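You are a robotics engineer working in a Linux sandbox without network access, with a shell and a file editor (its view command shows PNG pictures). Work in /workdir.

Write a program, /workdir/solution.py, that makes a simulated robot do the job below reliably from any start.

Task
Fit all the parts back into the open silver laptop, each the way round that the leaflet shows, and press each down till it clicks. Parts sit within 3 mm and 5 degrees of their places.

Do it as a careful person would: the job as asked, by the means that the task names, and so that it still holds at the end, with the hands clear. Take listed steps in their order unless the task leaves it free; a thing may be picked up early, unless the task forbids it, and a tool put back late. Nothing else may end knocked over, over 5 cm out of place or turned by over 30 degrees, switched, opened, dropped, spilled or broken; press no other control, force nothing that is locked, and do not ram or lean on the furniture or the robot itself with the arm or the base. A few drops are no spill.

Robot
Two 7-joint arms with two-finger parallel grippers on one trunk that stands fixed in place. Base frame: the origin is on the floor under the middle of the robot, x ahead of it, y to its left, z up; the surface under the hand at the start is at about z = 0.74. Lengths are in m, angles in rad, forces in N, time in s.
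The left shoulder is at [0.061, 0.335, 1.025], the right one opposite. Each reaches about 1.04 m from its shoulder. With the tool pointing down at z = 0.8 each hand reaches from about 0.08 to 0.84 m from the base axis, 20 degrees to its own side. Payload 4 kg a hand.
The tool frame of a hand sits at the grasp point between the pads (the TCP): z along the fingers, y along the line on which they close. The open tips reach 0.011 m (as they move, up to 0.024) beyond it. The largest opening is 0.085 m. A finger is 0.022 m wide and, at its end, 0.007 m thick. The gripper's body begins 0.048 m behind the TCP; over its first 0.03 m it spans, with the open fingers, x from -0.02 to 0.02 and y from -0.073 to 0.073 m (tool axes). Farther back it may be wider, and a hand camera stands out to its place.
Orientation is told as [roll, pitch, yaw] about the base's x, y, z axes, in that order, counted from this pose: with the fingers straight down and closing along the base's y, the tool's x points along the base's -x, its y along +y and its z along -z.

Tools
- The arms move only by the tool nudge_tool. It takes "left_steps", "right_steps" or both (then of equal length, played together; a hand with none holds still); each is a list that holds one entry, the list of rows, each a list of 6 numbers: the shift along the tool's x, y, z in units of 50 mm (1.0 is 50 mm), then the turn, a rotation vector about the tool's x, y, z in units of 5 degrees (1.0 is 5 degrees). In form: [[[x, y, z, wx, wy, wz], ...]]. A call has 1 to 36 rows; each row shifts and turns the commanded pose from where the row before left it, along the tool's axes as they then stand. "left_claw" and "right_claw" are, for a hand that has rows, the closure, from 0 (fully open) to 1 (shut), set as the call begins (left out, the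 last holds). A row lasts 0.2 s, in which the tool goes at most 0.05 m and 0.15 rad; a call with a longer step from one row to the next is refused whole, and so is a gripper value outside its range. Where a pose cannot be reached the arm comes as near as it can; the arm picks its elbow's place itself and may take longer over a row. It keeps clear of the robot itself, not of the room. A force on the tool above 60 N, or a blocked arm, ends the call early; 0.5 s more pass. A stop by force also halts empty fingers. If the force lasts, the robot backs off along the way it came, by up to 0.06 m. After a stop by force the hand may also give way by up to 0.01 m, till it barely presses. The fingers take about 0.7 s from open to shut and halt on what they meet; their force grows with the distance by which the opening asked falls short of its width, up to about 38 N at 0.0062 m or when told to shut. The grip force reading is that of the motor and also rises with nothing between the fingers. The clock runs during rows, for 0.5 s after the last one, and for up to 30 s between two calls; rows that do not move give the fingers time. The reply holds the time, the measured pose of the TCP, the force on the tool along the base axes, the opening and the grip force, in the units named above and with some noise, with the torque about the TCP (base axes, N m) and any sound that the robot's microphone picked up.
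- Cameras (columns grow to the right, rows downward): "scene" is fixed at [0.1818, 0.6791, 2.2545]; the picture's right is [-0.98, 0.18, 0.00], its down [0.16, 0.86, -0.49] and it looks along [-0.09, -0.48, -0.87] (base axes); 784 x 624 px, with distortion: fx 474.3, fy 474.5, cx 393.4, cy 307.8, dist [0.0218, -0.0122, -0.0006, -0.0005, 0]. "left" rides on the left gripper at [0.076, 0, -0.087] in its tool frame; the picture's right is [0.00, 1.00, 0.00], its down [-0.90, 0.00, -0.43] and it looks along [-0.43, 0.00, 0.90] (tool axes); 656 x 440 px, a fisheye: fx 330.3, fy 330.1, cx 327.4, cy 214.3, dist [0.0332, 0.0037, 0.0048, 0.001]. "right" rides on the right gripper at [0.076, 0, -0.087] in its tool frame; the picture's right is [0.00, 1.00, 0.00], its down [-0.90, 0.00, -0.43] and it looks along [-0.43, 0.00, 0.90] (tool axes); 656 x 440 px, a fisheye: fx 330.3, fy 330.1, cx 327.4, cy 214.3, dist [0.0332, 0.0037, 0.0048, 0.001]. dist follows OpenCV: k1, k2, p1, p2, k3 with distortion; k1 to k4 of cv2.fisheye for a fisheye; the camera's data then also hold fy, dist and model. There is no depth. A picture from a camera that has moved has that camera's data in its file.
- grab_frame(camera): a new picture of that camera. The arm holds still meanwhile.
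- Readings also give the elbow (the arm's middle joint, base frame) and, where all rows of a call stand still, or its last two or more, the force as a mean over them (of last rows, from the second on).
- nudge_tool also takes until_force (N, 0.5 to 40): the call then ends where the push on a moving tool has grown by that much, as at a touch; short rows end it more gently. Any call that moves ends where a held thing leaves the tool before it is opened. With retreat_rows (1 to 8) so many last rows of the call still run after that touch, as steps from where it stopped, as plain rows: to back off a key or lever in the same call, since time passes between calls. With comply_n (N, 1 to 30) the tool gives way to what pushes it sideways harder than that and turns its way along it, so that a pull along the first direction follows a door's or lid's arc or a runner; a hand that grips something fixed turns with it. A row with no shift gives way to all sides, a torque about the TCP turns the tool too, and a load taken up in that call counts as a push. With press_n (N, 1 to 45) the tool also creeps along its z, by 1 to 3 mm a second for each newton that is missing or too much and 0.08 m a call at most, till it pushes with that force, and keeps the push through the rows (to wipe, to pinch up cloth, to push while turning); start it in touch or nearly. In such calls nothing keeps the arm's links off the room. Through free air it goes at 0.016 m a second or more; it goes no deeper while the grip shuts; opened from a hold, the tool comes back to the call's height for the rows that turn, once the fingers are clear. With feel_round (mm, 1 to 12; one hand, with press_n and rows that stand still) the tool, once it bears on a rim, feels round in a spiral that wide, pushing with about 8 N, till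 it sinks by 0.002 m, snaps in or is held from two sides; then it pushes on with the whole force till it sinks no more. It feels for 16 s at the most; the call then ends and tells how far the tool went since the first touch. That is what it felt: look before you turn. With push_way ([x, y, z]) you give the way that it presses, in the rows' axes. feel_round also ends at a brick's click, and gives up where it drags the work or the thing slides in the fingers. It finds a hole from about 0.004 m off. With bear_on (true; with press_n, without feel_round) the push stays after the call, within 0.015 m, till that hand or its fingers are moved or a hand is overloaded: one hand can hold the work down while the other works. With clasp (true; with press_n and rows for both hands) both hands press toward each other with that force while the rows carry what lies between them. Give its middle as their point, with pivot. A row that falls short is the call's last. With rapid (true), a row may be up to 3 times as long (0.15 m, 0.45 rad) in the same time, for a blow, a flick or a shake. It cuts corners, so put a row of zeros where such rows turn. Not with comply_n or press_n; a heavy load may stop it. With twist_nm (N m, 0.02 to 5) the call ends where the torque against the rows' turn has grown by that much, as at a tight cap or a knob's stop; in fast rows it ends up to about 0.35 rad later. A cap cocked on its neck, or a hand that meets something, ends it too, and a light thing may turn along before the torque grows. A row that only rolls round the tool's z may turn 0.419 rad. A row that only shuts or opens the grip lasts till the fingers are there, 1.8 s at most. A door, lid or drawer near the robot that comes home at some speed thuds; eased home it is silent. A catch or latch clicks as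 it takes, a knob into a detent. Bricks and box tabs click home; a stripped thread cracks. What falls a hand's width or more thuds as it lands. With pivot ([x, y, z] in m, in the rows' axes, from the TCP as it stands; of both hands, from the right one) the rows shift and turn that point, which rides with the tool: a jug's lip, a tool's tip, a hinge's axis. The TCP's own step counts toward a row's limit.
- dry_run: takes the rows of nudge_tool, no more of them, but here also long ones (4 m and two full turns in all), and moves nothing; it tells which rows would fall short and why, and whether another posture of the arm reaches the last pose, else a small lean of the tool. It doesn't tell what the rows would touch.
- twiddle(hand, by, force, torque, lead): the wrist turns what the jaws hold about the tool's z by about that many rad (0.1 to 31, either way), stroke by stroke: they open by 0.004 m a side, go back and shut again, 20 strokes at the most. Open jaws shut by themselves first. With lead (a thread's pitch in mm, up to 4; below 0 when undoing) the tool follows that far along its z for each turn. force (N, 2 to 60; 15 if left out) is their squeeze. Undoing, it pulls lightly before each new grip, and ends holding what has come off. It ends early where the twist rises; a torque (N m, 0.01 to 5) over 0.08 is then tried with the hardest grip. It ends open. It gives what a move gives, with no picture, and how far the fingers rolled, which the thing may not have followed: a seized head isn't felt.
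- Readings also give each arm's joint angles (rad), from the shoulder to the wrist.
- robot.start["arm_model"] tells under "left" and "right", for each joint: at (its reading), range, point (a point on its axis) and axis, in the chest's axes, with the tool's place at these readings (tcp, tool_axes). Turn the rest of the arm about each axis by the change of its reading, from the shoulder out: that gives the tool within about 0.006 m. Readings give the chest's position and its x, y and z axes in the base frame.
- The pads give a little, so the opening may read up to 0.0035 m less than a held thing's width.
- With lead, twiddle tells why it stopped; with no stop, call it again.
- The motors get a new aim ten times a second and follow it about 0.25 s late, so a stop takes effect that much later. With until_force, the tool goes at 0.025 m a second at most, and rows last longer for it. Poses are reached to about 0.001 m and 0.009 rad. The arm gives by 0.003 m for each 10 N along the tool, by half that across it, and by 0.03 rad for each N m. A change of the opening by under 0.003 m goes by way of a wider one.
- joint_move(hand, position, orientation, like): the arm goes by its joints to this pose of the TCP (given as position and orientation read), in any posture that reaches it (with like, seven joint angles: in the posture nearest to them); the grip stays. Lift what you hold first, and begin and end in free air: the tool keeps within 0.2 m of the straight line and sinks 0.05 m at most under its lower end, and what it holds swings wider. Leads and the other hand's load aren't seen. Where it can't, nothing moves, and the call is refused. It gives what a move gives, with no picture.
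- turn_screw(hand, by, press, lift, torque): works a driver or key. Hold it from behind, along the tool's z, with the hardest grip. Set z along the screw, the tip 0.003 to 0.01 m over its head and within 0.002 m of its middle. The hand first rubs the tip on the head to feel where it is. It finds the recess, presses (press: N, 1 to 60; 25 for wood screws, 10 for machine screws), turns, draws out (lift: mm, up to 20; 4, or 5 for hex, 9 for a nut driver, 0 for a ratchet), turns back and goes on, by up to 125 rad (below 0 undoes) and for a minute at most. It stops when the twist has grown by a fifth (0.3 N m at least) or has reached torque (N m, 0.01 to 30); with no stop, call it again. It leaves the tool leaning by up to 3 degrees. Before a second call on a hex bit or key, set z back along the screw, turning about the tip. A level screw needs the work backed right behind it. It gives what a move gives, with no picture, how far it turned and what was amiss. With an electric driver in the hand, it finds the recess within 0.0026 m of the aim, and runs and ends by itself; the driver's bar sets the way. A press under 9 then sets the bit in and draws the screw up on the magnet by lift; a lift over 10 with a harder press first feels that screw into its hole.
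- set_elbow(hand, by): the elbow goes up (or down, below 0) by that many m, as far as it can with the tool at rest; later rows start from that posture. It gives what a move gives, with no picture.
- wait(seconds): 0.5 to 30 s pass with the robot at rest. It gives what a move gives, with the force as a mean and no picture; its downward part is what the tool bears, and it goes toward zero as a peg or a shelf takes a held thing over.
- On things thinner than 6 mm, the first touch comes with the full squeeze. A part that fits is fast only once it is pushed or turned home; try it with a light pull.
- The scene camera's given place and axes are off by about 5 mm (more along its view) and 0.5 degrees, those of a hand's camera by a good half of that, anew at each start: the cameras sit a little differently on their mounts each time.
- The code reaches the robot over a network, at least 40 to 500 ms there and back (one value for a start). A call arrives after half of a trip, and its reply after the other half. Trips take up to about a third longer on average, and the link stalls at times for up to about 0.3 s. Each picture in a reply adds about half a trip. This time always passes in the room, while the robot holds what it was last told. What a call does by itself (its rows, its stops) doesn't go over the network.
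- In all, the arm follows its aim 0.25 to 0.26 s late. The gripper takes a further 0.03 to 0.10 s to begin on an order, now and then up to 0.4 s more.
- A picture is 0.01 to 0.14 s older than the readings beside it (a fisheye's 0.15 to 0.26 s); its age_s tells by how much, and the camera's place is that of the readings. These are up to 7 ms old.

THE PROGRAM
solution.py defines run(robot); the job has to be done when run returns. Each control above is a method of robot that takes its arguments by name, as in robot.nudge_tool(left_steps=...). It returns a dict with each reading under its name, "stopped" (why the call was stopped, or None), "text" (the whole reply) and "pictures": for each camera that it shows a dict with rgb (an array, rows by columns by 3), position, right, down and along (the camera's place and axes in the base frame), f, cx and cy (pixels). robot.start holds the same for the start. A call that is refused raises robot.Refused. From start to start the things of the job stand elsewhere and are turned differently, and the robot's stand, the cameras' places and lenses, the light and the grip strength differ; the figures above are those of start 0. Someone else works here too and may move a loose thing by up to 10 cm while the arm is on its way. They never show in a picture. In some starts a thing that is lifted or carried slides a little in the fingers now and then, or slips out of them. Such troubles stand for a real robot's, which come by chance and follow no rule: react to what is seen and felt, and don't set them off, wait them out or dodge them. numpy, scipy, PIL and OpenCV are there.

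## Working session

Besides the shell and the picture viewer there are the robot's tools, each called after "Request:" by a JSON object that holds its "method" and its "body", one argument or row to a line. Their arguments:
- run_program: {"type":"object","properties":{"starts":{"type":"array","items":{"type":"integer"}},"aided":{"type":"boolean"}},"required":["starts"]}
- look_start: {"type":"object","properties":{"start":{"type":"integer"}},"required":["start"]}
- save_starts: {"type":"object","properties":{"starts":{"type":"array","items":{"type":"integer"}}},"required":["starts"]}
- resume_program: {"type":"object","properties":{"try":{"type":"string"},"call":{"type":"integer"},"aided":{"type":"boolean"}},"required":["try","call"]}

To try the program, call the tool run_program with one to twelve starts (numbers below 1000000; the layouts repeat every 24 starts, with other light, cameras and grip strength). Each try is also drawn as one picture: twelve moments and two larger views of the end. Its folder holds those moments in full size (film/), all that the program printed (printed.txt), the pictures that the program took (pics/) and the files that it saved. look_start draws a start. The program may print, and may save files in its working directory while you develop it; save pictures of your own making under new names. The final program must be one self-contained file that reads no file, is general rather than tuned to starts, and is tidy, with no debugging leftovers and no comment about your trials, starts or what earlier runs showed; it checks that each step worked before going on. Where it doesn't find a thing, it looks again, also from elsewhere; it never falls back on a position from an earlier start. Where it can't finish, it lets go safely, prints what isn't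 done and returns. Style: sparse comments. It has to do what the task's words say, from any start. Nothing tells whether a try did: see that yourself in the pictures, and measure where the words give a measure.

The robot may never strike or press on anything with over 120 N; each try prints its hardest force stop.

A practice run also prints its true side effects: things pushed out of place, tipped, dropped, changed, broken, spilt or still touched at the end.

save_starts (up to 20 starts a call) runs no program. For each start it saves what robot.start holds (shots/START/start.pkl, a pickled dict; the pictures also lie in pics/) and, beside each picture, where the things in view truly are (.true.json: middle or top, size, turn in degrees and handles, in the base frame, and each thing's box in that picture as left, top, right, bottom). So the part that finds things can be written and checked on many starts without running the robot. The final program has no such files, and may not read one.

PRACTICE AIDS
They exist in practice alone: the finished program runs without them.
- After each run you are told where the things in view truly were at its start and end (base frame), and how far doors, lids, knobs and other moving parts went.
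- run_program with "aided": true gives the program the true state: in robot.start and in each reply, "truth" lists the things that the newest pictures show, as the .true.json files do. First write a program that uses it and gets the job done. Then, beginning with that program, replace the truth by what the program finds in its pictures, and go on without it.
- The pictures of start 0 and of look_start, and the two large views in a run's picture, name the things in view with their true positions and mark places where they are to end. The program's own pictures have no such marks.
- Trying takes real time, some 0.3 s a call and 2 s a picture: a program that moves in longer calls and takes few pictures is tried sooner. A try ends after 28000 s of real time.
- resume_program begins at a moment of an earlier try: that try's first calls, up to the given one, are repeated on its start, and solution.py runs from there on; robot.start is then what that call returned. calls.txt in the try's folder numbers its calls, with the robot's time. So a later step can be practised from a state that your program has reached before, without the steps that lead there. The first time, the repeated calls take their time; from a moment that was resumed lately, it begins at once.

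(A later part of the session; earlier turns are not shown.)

View /workdir/pics/sc0.png

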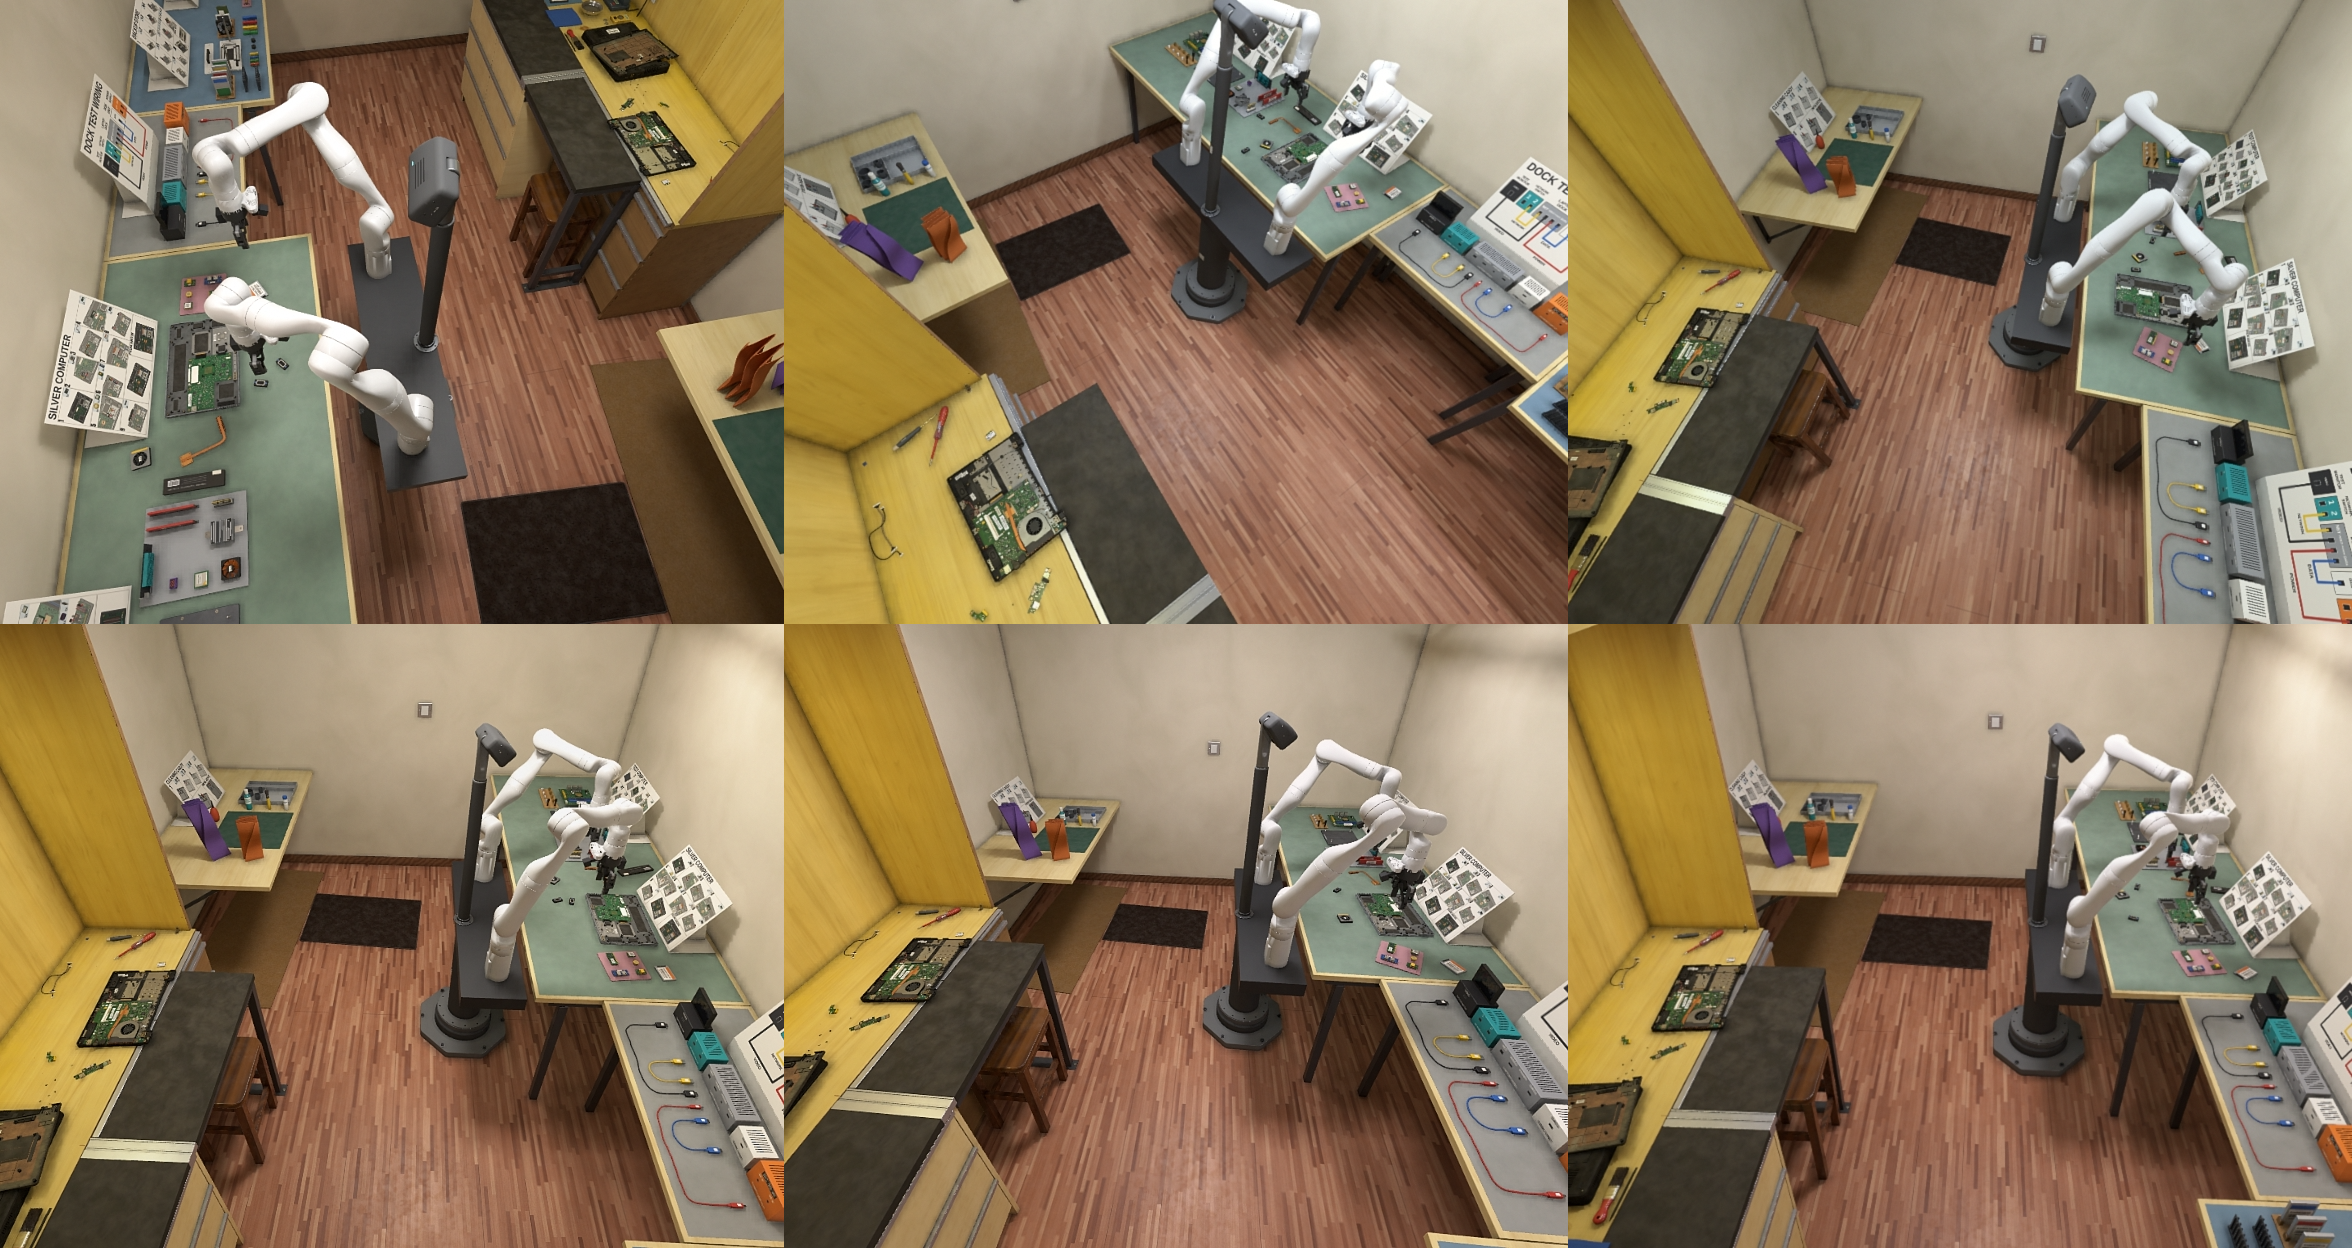

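```bash
cd /workdir; grep -E "^---|laptop \[|leaflet" tl.txt | cut -c1-130; cut -d'[' -f1 tl.txt | grep -v -- --- | sort | uniq -c
```

```text
--- 0 [0.4507, 0.0911, 1.0337] [0.0, 0.0, 0.0] [0.4785, -0.3209, 1.0616] [0.0, -0.0, 1.0248] [0.1818 0.6791 2.2545]
   silver laptop [0.71, -0.048, 0.75] [0.34, 0.236, 0.02] -90.0 0 [0.74, 0.76] 
--- 1 [0.5149, 0.1738, 0.9896] [0.0, 0.0, 0.002] [0.4949, -0.2236, 1.0051] [0.0001, 0.0, 1.0248] [-0.9455 -1.0673  2.2104]
   silver laptop [0.521, 0.025, 0.75] [0.34, 0.236, 0.02] -179.0 0 [0.74, 0.76] 
--- 2 [0.4568, 0.0524, 1.0088] [0.0, 0.0, 0.002] [0.5204, -0.4596, 0.9854] [0.0002, -0.0001, 1.0248] [-0.0812 -1.4071  2.2731]
   silver laptop [0.506, -0.139, 0.75] [0.34, 0.236, 0.02] -1.0 0 [0.74, 0.76] 
--- 3 [0.4876, 0.2402, 1.0228] [0.0, 0.0, 0.002] [0.4311, -0.1598, 1.0696] [-0.0, -0.0, 1.0248] [-0.2868 -1.7849  2.2487]
   silver laptop [0.64, 0.031, 0.75] [0.34, 0.236, 0.02] -91.0 0 [0.74, 0.76] 
--- 4 [0.5506, 0.3004, 0.983] [0.0, 0.0, 0.002] [0.4935, -0.2271, 0.9911] [-0.0002, -0.0001, 1.0247] [-0.2252 -1.5818  1.8036]
   silver laptop [0.641, 0.055, 0.75] [0.34, 0.236, 0.02] -87.0 0 [0.74, 0.76] 
--- 5 [0.5007, 0.2115, 0.9957] [0.0, 0.0, 0.0] [0.5048, -0.2011, 1.0249] [-0.0, -0.0, 1.0246] [-0.3086 -2.2547  2.301 ]
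   silver laptop [0.63, 0.04, 0.75] [0.34, 0.236, 0.02] -86.0 0 [0.74, 0.76] 
--- 6 [0.441, 0.1301, 1.0827] [0.0, 0.0, 0.0] [0.4762, -0.2622, 1.0278] [0.0001, 0.0001, 1.0247] [0.1214 1.0158 2.0582]
   silver laptop [0.635, 0.007, 0.75] [0.34, 0.236, 0.02] -88.0 0 [0.74, 0.76] 
--- 7 [0.5344, 0.0985, 0.9811] [0.0, 0.0, 0.0] [0.4477, -0.3079, 1.0748] [0.0001, 0.0, 1.0247] [-0.185  -1.7345  1.7123]
   leaflet [0.789, -0.163, 0.873] [0.42, 0.193, 0.265] -91.0 0 [0.74, 1.005] 
   silver laptop [0.478, -0.028, 0.75] [0.34, 0.236, 0.02] 12.0 0 [0.74, 0.76] 
--- 8 [0.4543, 0.0701, 1.0657] [0.0, 0.0, 0.0] [0.4863, -0.3117, 1.0076] [-0.0, -0.0, 1.025] [-0.7053 -2.2403  1.5534]
   silver laptop [0.619, -0.073, 0.75] [0.34, 0.236, 0.02] -89.0 0 [0.74, 0.76] 
--- 9 [0.4461, 0.1104, 1.0552] [-0.002, 0.0, 0.0] [0.4673, -0.2778, 1.0263] [-0.0001, 0.0, 1.025] [-0.0859 -1.7364  1.7971]
   silver laptop [0.527, -0.04, 0.75] [0.34, 0.236, 0.02] -167.0 0 [0.74, 0.76] 
--- 10 [0.5111, 0.185, 0.9977] [0.0, 0.0, 0.0] [0.5263, -0.287, 1.0189] [0.0001, -0.0001, 1.025] [-0.0143  1.2847  1.7221]
   silver laptop [0.54, -0.031, 0.75] [0.34, 0.236, 0.02] 171.0 0 [0.74, 0.76] 
--- 11 [0.5037, 0.204, 1.0368] [0.0, 0.0, 0.0] [0.4928, -0.2296, 1.0047] [-0.0001, -0.0002, 1.0249] [-0.0283  1.2438  1.7456]
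   silver laptop [0.638, -0.025, 0.75] [0.34, 0.236, 0.02] -90.0 0 [0.74, 0.76] 
--- 12 [0.4406, 0.1316, 1.0441] [0.0, 0.0, 0.0] [0.5123, -0.1816, 1.0119] [0.0001, -0.0001, 1.0249] [-0.1905 -1.8938  2.0113]
   silver laptop [0.509, -0.01, 0.75] [0.34, 0.236, 0.02] 10.0 0 [0.74, 0.76] 
--- 13 [0.5118, 0.1823, 1.0331] [0.0, 0.0, 0.002] [0.4982, -0.2165, 0.9844] [0.0002, -0.0001, 1.0248] [-0.1686 -1.519   1.9695]
   leaflet [0.891, 0.05, 0.873] [0.42, 0.193, 0.265] -89.0 0 [0.74, 1.005] 
   silver laptop [0.626, 0.035, 0.75] [0.34, 0.236, 0.02] -81.0 0 [0.74, 0.76] 
--- 14 [0.4496, 0.0958, 1.0658] [0.0, 0.0, 0.0] [0.536, -0.4247, 0.994] [-0.0001, 0.0001, 1.025] [-0.8085 -1.7747  2.1403]
   silver laptop [0.594, -0.088, 0.75] [0.34, 0.236, 0.02] 91.0 0 [0.74, 0.76] 
--- 15 [0.5206, 0.1557, 0.9915] [0.0, 0.0, 0.002] [0.5015, -0.2099, 0.9868] [0.0001, 0.0, 1.0247] [-0.5354 -2.2066  2.2422]
   leaflet [0.891, -0.08, 0.873] [0.42, 0.193, 0.265] -90.0 0 [0.74, 1.005] 
   silver laptop [0.636, 0.022, 0.75] [0.34, 0.236, 0.02] -86.0 0 [0.74, 0.76] 
--- 16 [0.5397, 0.0621, 1.0633] [0.0, 0.0, 0.0] [0.4944, -0.4197, 1.0065] [0.0002, -0.0001, 1.0248] [-0.3906 -1.7482  1.8496]
   leaflet [0.867, -0.134, 0.873] [0.42, 0.193, 0.265] -86.0 0 [0.74, 1.005] 
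   silver laptop [0.552, -0.041, 0.75] [0.34, 0.236, 0.02] 7.0 0 [0.74, 0.76] 
--- 17 [0.4938, 0.2273, 1.0503] [0.0, 0.0, 0.002] [0.4963, -0.2215, 1.0293] [-0.0, 0.0001, 1.0248] [-0.1641 -1.4849  1.9935]
   silver laptop [0.521, 0.017, 0.75] [0.34, 0.236, 0.02] -162.0 0 [0.74, 0.76] 
--- 18 [0.5086, 0.1906, 1.0408] [0.0, 0.0, 0.002] [0.4842, -0.2467, 1.0704] [-0.0001, 0.0002, 1.0249] [-0.03    0.8646  2.2859]
   leaflet [0.892, 0.084, 0.873] [0.42, 0.193, 0.265] -89.0 0 [0.74, 1.005] 
   silver laptop [0.564, 0.023, 0.75] [0.34, 0.236, 0.02] 176.0 0 [0.74, 0.76] 
--- 19 [0.5254, 0.1386, 1.0249] [0.0, 0.0, 0.0] [0.4753, -0.2638, 1.0679] [-0.0001, -0.0, 1.025] [-1.1059 -1.1169  2.1337]
   leaflet [0.858, -0.038, 0.873] [0.42, 0.193, 0.265] -94.0 0 [0.74, 1.005] 
   silver laptop [0.552, -0.069, 0.75] [0.34, 0.236, 0.02] 177.0 0 [0.74, 0.76] 
--- 20 [0.429, 0.1657, 1.0574] [0.0, 0.0, 0.0] [0.5351, -0.2792, 1.0013] [0.0, 0.0001, 1.0247] [-1.1303  1.1935  2.1766]
   leaflet [0.814, -0.012, 0.873] [0.42, 0.193, 0.265] -90.0 0 [0.74, 1.005] 
   silver laptop [0.503, 0.036, 0.75] [0.34, 0.236, 0.02] -83.0 0 [0.74, 0.76] 
--- 21 [0.4492, 0.098, 1.0839] [0.0, 0.0, 0.0] [0.5345, -0.2941, 0.9916] [-0.0001, -0.0001, 1.0248] [-0.1799  0.7866  2.2634]
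   silver laptop [0.585, -0.028, 0.75] [0.34, 0.236, 0.02] -89.0 0 [0.74, 0.76] 
--- 22 [0.5217, 0.1528, 0.9878] [0.0, 0.0, 0.002] [0.4752, -0.264, 1.087] [-0.0, 0.0002, 1.0248] [-0.4027 -2.017   1.9144]
   silver laptop [0.636, -0.1, 0.75] [0.34, 0.236, 0.02] 0.0 0 [0.74, 0.76] 
--- 23 [0.5395, 0.2745, 0.9889] [0.0, 0.0, 0.0] [0.4339, -0.1523, 1.0565] [-0.0001, -0.0001, 1.0249] [0.1624 0.8027 2.295 ]
   silver laptop [0.512, 0.079, 0.75] [0.34, 0.236, 0.02] 25.0 0 [0.74, 0.76] 
--- 24 [0.4491, 0.099, 1.0473] [0.0, 0.0, 0.0] [0.3657, -0.6905, 0.9865] [-0.0, -0.0001, 1.0247] [0.1303 1.072  1.8787]
   silver laptop [0.71, -0.048, 0.75] [0.34, 0.236, 0.02] -90.0 0 [0.74, 0.76] 
--- 25 [0.5222, 0.1499, 1.0334] [0.0, 0.0, 0.0] [0.4551, -0.2968, 1.0803] [0.0, -0.0001, 1.0249] [-0.9182 -1.1317  2.179 ]
   silver laptop [0.521, 0.025, 0.75] [0.34, 0.236, 0.02] -179.0 0 [0.74, 0.76] 
--- 48 [0.5051, 0.2003, 1.023] [0.0, 0.0, 0.0] [0.2829, -0.5949, 1.0856] [0.0, 0.0001, 1.0247] [-0.0442 -1.3871  2.1639]
   silver laptop [0.71, -0.048, 0.75] [0.34, 0.236, 0.02] -90.0 0 [0.74, 0.76] 
     11    black video plug 
     27    blower fan 
     27    blue port board 
     27    charging board 
     27    copper heat pipe 
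      6    finned heat sink 
     27    flat battery 
     27    laptop ram board 
     54    laptop speaker 
      7    leaflet 
     25    pink parts rest 
     17    power module 
     15    red ram stick 
     27    silver laptop 
     27    slim disk 
     27    wifi module 
     27    yellow clock cell 
```

```bash
mkdir -p /workdir/dev; cd /workdir; cat > dev/base0.py <<'E'
import numpy as np, cv2, pickle, time, json
from scipy.spatial.transform import Rotation as Rot
R0=np.diag([-1.,1,-1])
def ori(roll=0,pitch=0,yaw=0): return Rot.from_euler('xyz',[roll,pitch,yaw]).as_matrix()@R0
CAM=np.array([0.076,0,-0.087]); TILT=np.arctan2(0.43,0.90)
class Rig:
    def __init__(s,robot):
        s.r=robot; s.last=robot.start; s.cmd={}; s.shots=[]; s.truth={}
        for h in('left','right'): s.cmd[h]=s.pose(h)
        s.note(robot.start)
    def note(s,r):
        if 'left_position' in r: s.last=r
        if r.get('truth'):
            tr=r['truth']
            if isinstance(tr,dict): tr=tr.get('things',tr)
            s.tr=tr
        return r
    def pose(s,h): return np.array(s.last[h+'_position']),ori(*s.last[h+'_orientation'])
    def rows(s,h,p,R,step=0.04,turn=0.14):
        p0,Ra=s.cmd[h]; p=np.array(p,float)
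        rv=Rot.from_matrix(Ra.T@R).as_rotvec()
        n=int(max(1,np.ceil(np.linalg.norm(p-p0)/step),np.ceil(np.linalg.norm(rv)/turn)))
        out=[]
        for i in range(n):
            Ri=Ra@Rot.from_rotvec(rv*i/n).as_matrix()
            out.append([*(Ri.T@(p-p0)/n/0.05),*(np.degrees(rv/n)/5)])
        return [[float(x) for x in r] for r in out]
    def go(s,h,p,R,step=0.04,claw=None,**kw):
        rows=s.rows(h,p,R,step)
        if claw is not None: kw[h+'_claw']=claw
        for i in range(0,len(rows),36):
            r=s.note(s.r.nudge_tool(**{h+'_steps':[rows[i:i+36]]},**kw))
            if r['stopped']: print('STOP',r['stopped']); break
        s.cmd[h]=(np.array(p,float),R)
        pm,Rm=s.pose(h)
        print(h,'err',np.round((pm-p)*1e3,2),np.round(np.degrees(Rot.from_matrix(Rm@R.T).as_rotvec()),2),r['time'],r[h+'_joint angles'],list(r['pictures']))
        if r['stopped'] or np.linalg.norm(pm-p)>0.004: s.cmd[h]=s.pose(h)
        return r
    def shot(s,h,tag=''):
        r=s.note(s.r.grab_frame(camera=h))
        s.shots.append(dict(tag=tag,hand=h,pic=r['pictures'][h],pose=s.pose(h),truth=r.get('truth'),opening=s.last[h+'_opening']))
        return r
    def save(s): pickle.dump(s.shots,open('shots.pkl','wb'))
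    def look(s,h,target,dist,yaw=0,pitch=0):
        R=ori(0,pitch,yaw); along=R@np.array([-np.sin(TILT),0,np.cos(TILT)])
        c=np.array(target)-along*dist
        return s.go(h,c-R@CAM,R)
E
cat > dev/e1.py <<'E'
def run(robot):
    g=Rig(robot)
    print(robot.start.get('truth'))
    T={t['name']:t for t in g.tr}
    L=np.array([0.814,-0.012,0.873])
    g.go('right',[0.4,-0.45,1.05],ori())
    r=g.look('left',L+[0,0,0.06],0.36,0,-0.55); print(r['text']); print(r.keys())
    r=g.shot('left','leaf'); print(r['text']); print(r.keys())
    for dz in (0.09,-0.0):
        for dy in (0.12,0,-0.12):
            g.look('left',L+[dz*0.6,dy,dz],0.19,0,-0.55); g.shot('left','leaf')
    g.go('left',[0.55,0.0,1.0],ori())
    C=np.array(T['silver laptop']['centre'])
    g.look('left',C+[0.08,0,0],0.32,0,0.1); g.shot('left','lap')
    for dx in (0.1,-0.01):
        for dy in (0.1,0,-0.1):
            g.look('left',C+[dx,dy,0],0.18,0,0.1); g.shot('left','lap')
    g.save()
E
cat dev/base0.py dev/e1.py > solution.py
```

```text
(no output)
```

Request:
{"method": "run_program", "body": {
  "starts": [20],
  "aided": true
}}

```text
start 20: the program ran to its end; ended at 32 s after 30 calls; force stops 0; side effects: none; picture: runs/003_start20/film.png
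truly, at the start (base frame, m): silver laptop middle [0.503, 0.036, 0.75], turned -83.0 degrees; blower fan middle [0.435, 0.408, 0.745], turned -175.0 degrees; copper heat pipe middle [0.64, 0.334, 0.744], turned -96.0 degrees; laptop ram board middle [0.52, -0.288, 0.756], turned -72.0 degrees; wifi module middle [0.596, -0.244, 0.756], turned -72.0 degrees; yellow clock cell middle [0.611, -0.289, 0.757], turned -72.0 degrees; slim disk middle [0.869, -0.328, 0.744], turned 28.0 degrees; blue port board middle [0.548, -0.363, 0.758], turned -72.0 degrees; charging board middle [0.627, -0.337, 0.76], turned -72.0 degrees; flat battery middle [0.748, 0.339, 0.745], turned -94.0 degrees; laptop speaker middle [0.894, 0.28, 0.745], turned 130.0 degrees; laptop speaker middle [0.439, 0.291, 0.745], turned -39.0 degrees; pink parts rest middle [0.567, -0.307, 0.747], turned -72.0 degrees; black video plug middle [0.625, -0.565, 0.745], turned -90.0 degrees; leaflet middle [0.814, -0.012, 0.873], turned -90.0 degrees
truly, at the end (base frame, m): silver laptop middle [0.503, 0.036, 0.75], turned -83.0 degrees; blower fan middle [0.435, 0.408, 0.745], turned -175.0 degrees; copper heat pipe middle [0.64, 0.334, 0.744], turned -96.0 degrees; laptop ram board middle [0.52, -0.288, 0.756], turned -72.0 degrees; wifi module middle [0.596, -0.244, 0.756], turned -72.0 degrees; yellow clock cell middle [0.611, -0.289, 0.757], turned -72.0 degrees; slim disk middle [0.869, -0.328, 0.744], turned 28.0 degrees; blue port board middle [0.548, -0.363, 0.758], turned -72.0 degrees; charging board middle [0.627, -0.337, 0.76], turned -72.0 degrees; flat battery middle [0.748, 0.339, 0.745], turned -94.0 degrees; laptop speaker middle [0.894, 0.28, 0.745], turned 130.0 degrees; laptop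 speaker middle [0.439, 0.291, 0.745], turned -39.0 degrees; pink parts rest middle [0.567, -0.307, 0.747], turned -72.0 degrees; leaflet middle [0.814, -0.012, 0.873], turned -90.0 degrees; black video plug middle [0.625, -0.565, 0.745], turned -90.0 degrees
9, 2.147]
left_elbow: [0.2706, 0.2342, 1.379]
right_position: [0.4, -0.4493, 1.0508]
right_orientation: [0.0, 0.0, 0.0]
right_ft_force: [0.3, -0.1, -0.4]
right_moment: [-0.01, 0.0, 0.01]
right_opening: 0.0849
right_grip_force: 0.1
right_joint angles: [-1.326, 0.489, -1.473, 1.67, 0.492, 1.436, 2.936]
right_elbow: [0.0941, -0.5203, 1.4005]
left joints allow a turn about the tool's z of: [1.047, -6.109]
chest position: [0.0, 0.0002, 1.0247]
chest axes: [[1.0, 0.0, 0.0], [0.0, 1.0, -0.0001], [0.0, 0.0001, 1.0]]
dict_keys(['stopped', 'text', 'time', 'left_position', 'left_orientation', 'left_ft_force', 'left_moment', 'left_opening', 'left_grip_force', 'left_joint angles', 'left_elbow', 'right_position', 'right_orientation', 'right_ft_force', 'right_moment', 'right_opening', 'right_grip_force', 'right_joint angles', 'right_elbow', "left joints allow a turn about the tool's z of", 'chest position', 'chest axes', 'truth', 'pictures'])
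taken
dict_keys(['stopped', 'text', 'taken', 'truth', 'pictures'])
left err [ 0.17  0.3  -0.3 ] [0.1  0.11 0.06] 5.9 [0.208, 0.922, -0.503, 0.675, 0.681, 1.136, 2.569] []
left err [-2.23  1.9   0.1 ] [-0.15 -0.46  0.02] 8.0 [0.504, 1.169, -0.438, 0.082, 0.702, 1.412, 2.625] []
left err [ -3.63 120.3    0.7 ] [-0.15 -0.29  0.02] 9.2 [0.513, 1.183, -0.421, 0.042, 0.684, 1.431, 2.639] []
left err [ 1.37 -0.9  -1.1 ] [-0.    0.23  0.11] 12.1 [0.237, 0.812, -0.312, 1.157, 0.637, 0.77, 2.372] []
left err [ 2.17 -0.2   0.5 ] [0.1  0.23 0.06] 14.2 [0.456, 0.953, -0.288, 0.85, 0.648, 0.962, 2.299] []
left err [ 1.17  0.3  -0.7 ] [-0.1  -0.29 -0.06] 16.1 [0.695, 1.302, -0.271, 0.066, 0.625, 1.353, 2.426] []
left err [ 2.8 -0.3 -1.4] [ 0.23 -0.11 -0.11] 19.1 [0.396, 0.777, -0.482, 0.925, 0.335, 1.506, 2.368] []
left err [ 2.2  -1.7  -1.11] [-0.23  0.06 -0.15] 20.1 [0.298, 0.805, -0.504, 1.03, 0.291, 1.461, 2.423] []
left err [ 2.26  0.4  -0.8 ] [-0.11  0.06 -0.16] 22.6 [0.112, 0.977, -0.469, 1.119, 0.367, 1.222, 2.592] []
left err [ 3.06 -0.3  -0.8 ] [ 0.23  0.17 -0.14] 23.9 [0.3, 1.073, -0.461, 0.894, 0.361, 1.335, 2.485] []
left err [ 3.56 -0.2  -1.1 ] [ 0.11  0.06 -0.13] 25.2 [0.504, 1.239, -0.443, 0.485, 0.356, 1.538, 2.44] []
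left err [ 2.76  0.5  -0.3 ] [-0.11  0.06 -0.16] 27.9 [0.084, 0.787, -0.508, 1.567, 0.368, 0.983, 2.443] []
left err [3.56 1.1  0.5 ] [-0.11  0.06 -0.16] 30.0 [0.295, 0.862, -0.48, 1.382, 0.34, 1.068, 2.328] []
left err [ 3.36  1.7  -0.7 ] [ 0.11  0.17 -0.13] 31.3 [0.485, 0.983, -0.469, 1.108, 0.34, 1.204, 2.231] []
```

```bash
cd /workdir; ls runs/003_start20 runs/003_start20/*/; cut -c1-400 runs/003_start20/printed.txt | head -40; cat runs/003_start20/calls.txt | head; python3 -c "
import pickle,cv2
S=pickle.load(open('runs/003_start20/shots.pkl','rb'))
import numpy as np
cv2.imwrite('pics/a.png',cv2.resize(S[0]['pic']['rgb'][::-1,::-1,::-1],None,fx=2.5,fy=2.5,interpolation=cv2.INTER_CUBIC))
I=[s['pic']['rgb'][::-1,::-1,::-1] for s in S]
cv2.imwrite('pics/b.png',np.vstack([np.hstack(I[1:4]),np.hstack(I[4:7])]))
cv2.imwrite('pics/c.png',np.vstack([np.hstack(I[8:11]),np.hstack(I[11:14])]))
"
```

```text
runs/003_start20:
calls.txt
film
film.png
pics
printed.txt
shots.pkl
solution.py

runs/003_start20/film/:
00_0s.png
01_6s.png
02_6s.png
03_12s.png
04_12s.png
05_19s.png
06_19s.png
07_25s.png
08_25s.png
09_31s.png
10_31s.png
11_32s.png

runs/003_start20/pics/:
000_left.json
000_left.png
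000_right.json
000_right.png
000_scene.json
000_scene.png
003_left.json
003_left.png
006_left.json
006_left.png
008_left.json
008_left.png
010_left.json
010_left.png
013_left.json
013_left.png
015_left.json
015_left.png
017_left.json
017_left.png
021_left.json
021_left.png
023_left.json
023_left.png
025_left.json
025_left.png
028_left.json
028_left.png
030_left.json
030_left.png
032_left.json
032_left.png
035_left.json
035_left.png
[{'name': 'silver laptop', 'centre': [0.503, 0.036, 0.75], 'size': [0.34, 0.236, 0.02], 'yaw': -83.0, 'tilt': 0, 'foot_top_z': [0.74, 0.76]}, {'name': 'blower fan', 'centre': [0.435, 0.408, 0.745], 'size': [0.056, 0.056, 0.011], 'yaw': -175.0, 'tilt': 0, 'foot_top_z': [0.74, 0.751]}, {'name': 'copper heat pipe', 'centre': [0.64, 0.334, 0.744], 'size': [0.151, 0.102, 0.008], 'yaw': -96.0, 'tilt': 0
right err [-0.5  0.6  0.8] [ 0.11 -0.29  0.  ] 1.8 [-1.337, 0.487, -1.482, 1.676, 0.49, 1.431, 2.939] []
left err [ 0.23 -0.4   0.84] [0.2  0.34 0.23] 3.8 [0.454, 0.588, -0.494, 1.1, 0.717, 1.19, 2.147] []
time: 3.8
left_position: [0.6224, -0.0124, 1.0952]
left_orientation: [0.004, -0.544, 0.002]
left_ft_force: [-0.5, 0.0, -0.7]
left_moment: [-0.02, 0.02, -0.03]
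left_opening: 0.0852
left_grip_force: 0.0
left_joint angles: [0.454, 0.588, -0.494, 1.1, 0.717, 1.19, 2.147]
left_elbow: [0.2706, 0.2342, 1.379]
right_position: [0.4, -0.4493, 1.0508]
right_orientation: [0.0, 0.0, 0.0]
right_ft_force: [0.3, -0.1, -0.4]
right_moment: [-0.01, 0.0, 0.01]
right_opening: 0.0849
right_grip_force: 0.1
right_joint angles: [-1.326, 0.489, -1.473, 1.67, 0.492, 1.436, 2.936]
right_elbow: [0.0941, -0.5203, 1.4005]
left joints allow a turn about the tool's z of: [1.047, -6.109]
chest position: [0.0, 0.0002, 1.0247]
chest axes: [[1.0, 0.0, 0.0], [0.0, 1.0, -0.0001], [0.0, 0.0001, 1.0]]
dict_keys(['stopped', 'text', 'time', 'left_position', 'left_orientation', 'left_ft_force', 'left_moment', 'left_opening', 'left_grip_force', 'left_joint angles', 'left_elbow', 'right_position', 'right_orientation', 'right_ft_force', 'right_moment', 'right_opening', 'right_grip_force', 'right_joint angles', 'right_elbow', "left joints allow a turn about the tool's z of", 'chest position', 'chest a
taken
dict_keys(['stopped', 'text', 'taken', 'truth', 'pictures'])
left err [ 0.17  0.3  -0.3 ] [0.1  0.11 0.06] 5.9 [0.208, 0.922, -0.503, 0.675, 0.681, 1.136, 2.569] []
left err [-2.23  1.9   0.1 ] [-0.15 -0.46  0.02] 8.0 [0.504, 1.169, -0.438, 0.082, 0.702, 1.412, 2.625] []
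left err [ -3.63 120.3    0.7 ] [-0.15 -0.29  0.02] 9.2 [0.513, 1.183, -0.421, 0.042, 0.684, 1.431, 2.639] []
left err [ 1.37 -0.9  -1.1 ] [-0.    0.23  0.11] 12.1 [0.237, 0.812, -0.312, 1.157, 0.637, 0.77, 2.372] []
left err [ 2.17 -0.2   0.5 ] [0.1  0.23 0.06] 14.2 [0.456, 0.953, -0.288, 0.85, 0.648, 0.962, 2.299] []
left err [ 1.17  0.3  -0.7 ] [-0.1  -0.29 -0.06] 16.1 [0.695, 1.302, -0.271, 0.066, 0.625, 1.353, 2.426] []
left err [ 2.8 -0.3 -1.4] [ 0.23 -0.11 -0.11] 19.1 [0.396, 0.777, -0.482, 0.925, 0.335, 1.506, 2.368] []
left err [ 2.2  -1.7  -1.11] [-0.23  0.06 -0.15] 20.1 [0.298, 0.805, -0.504, 1.03, 0.291, 1.461, 2.423] []
left err [ 2.26  0.4  -0.8 ] [-0.11  0.06 -0.16] 22.6 [0.112, 0.977, -0.469, 1.119, 0.367, 1.222, 2.592] []
left err [ 3.06 -0.3  -0.8 ] [ 0.23  0.17 -0.14] 23.9 [0.3, 1.073, -0.461, 0.894, 0.361, 1.335, 2.485] []
left err [ 3.56 -0.2  -1.1 ] [ 0.11  0.06 -0.13] 25.2 [0.504, 1.239, -0.443, 0.485, 0.356, 1.538, 2.44] []
left err [ 2.76  0.5  -0.3 ] [-0.11  0.06 -0.16] 27.9 [0.084, 0.787, -0.508, 1.567, 0.368, 0.983, 2.443] []
left err [3.56 1.1  0.5 ] [-0.11  0.06 -0.16] 30.0 [0.295, 0.862, -0.48, 1.382, 0.34, 1.068, 2.328] []
left err [ 3.36  1.7  -0.7 ] [ 0.11  0.17 -0.13] 31.3 [0.485, 0.983, -0.469, 1.108, 0.34, 1.204, 2.231] []
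1 1.8 s nudge_tool
2 3.8 s nudge_tool
3 3.9 s grab_frame
4 5.9 s nudge_tool
5 6.0 s grab_frame
6 8.0 s nudge_tool
7 8.1 s grab_frame
8 9.2 s nudge_tool
9 9.2 s grab_frame
10 12.1 s nudge_tool
```

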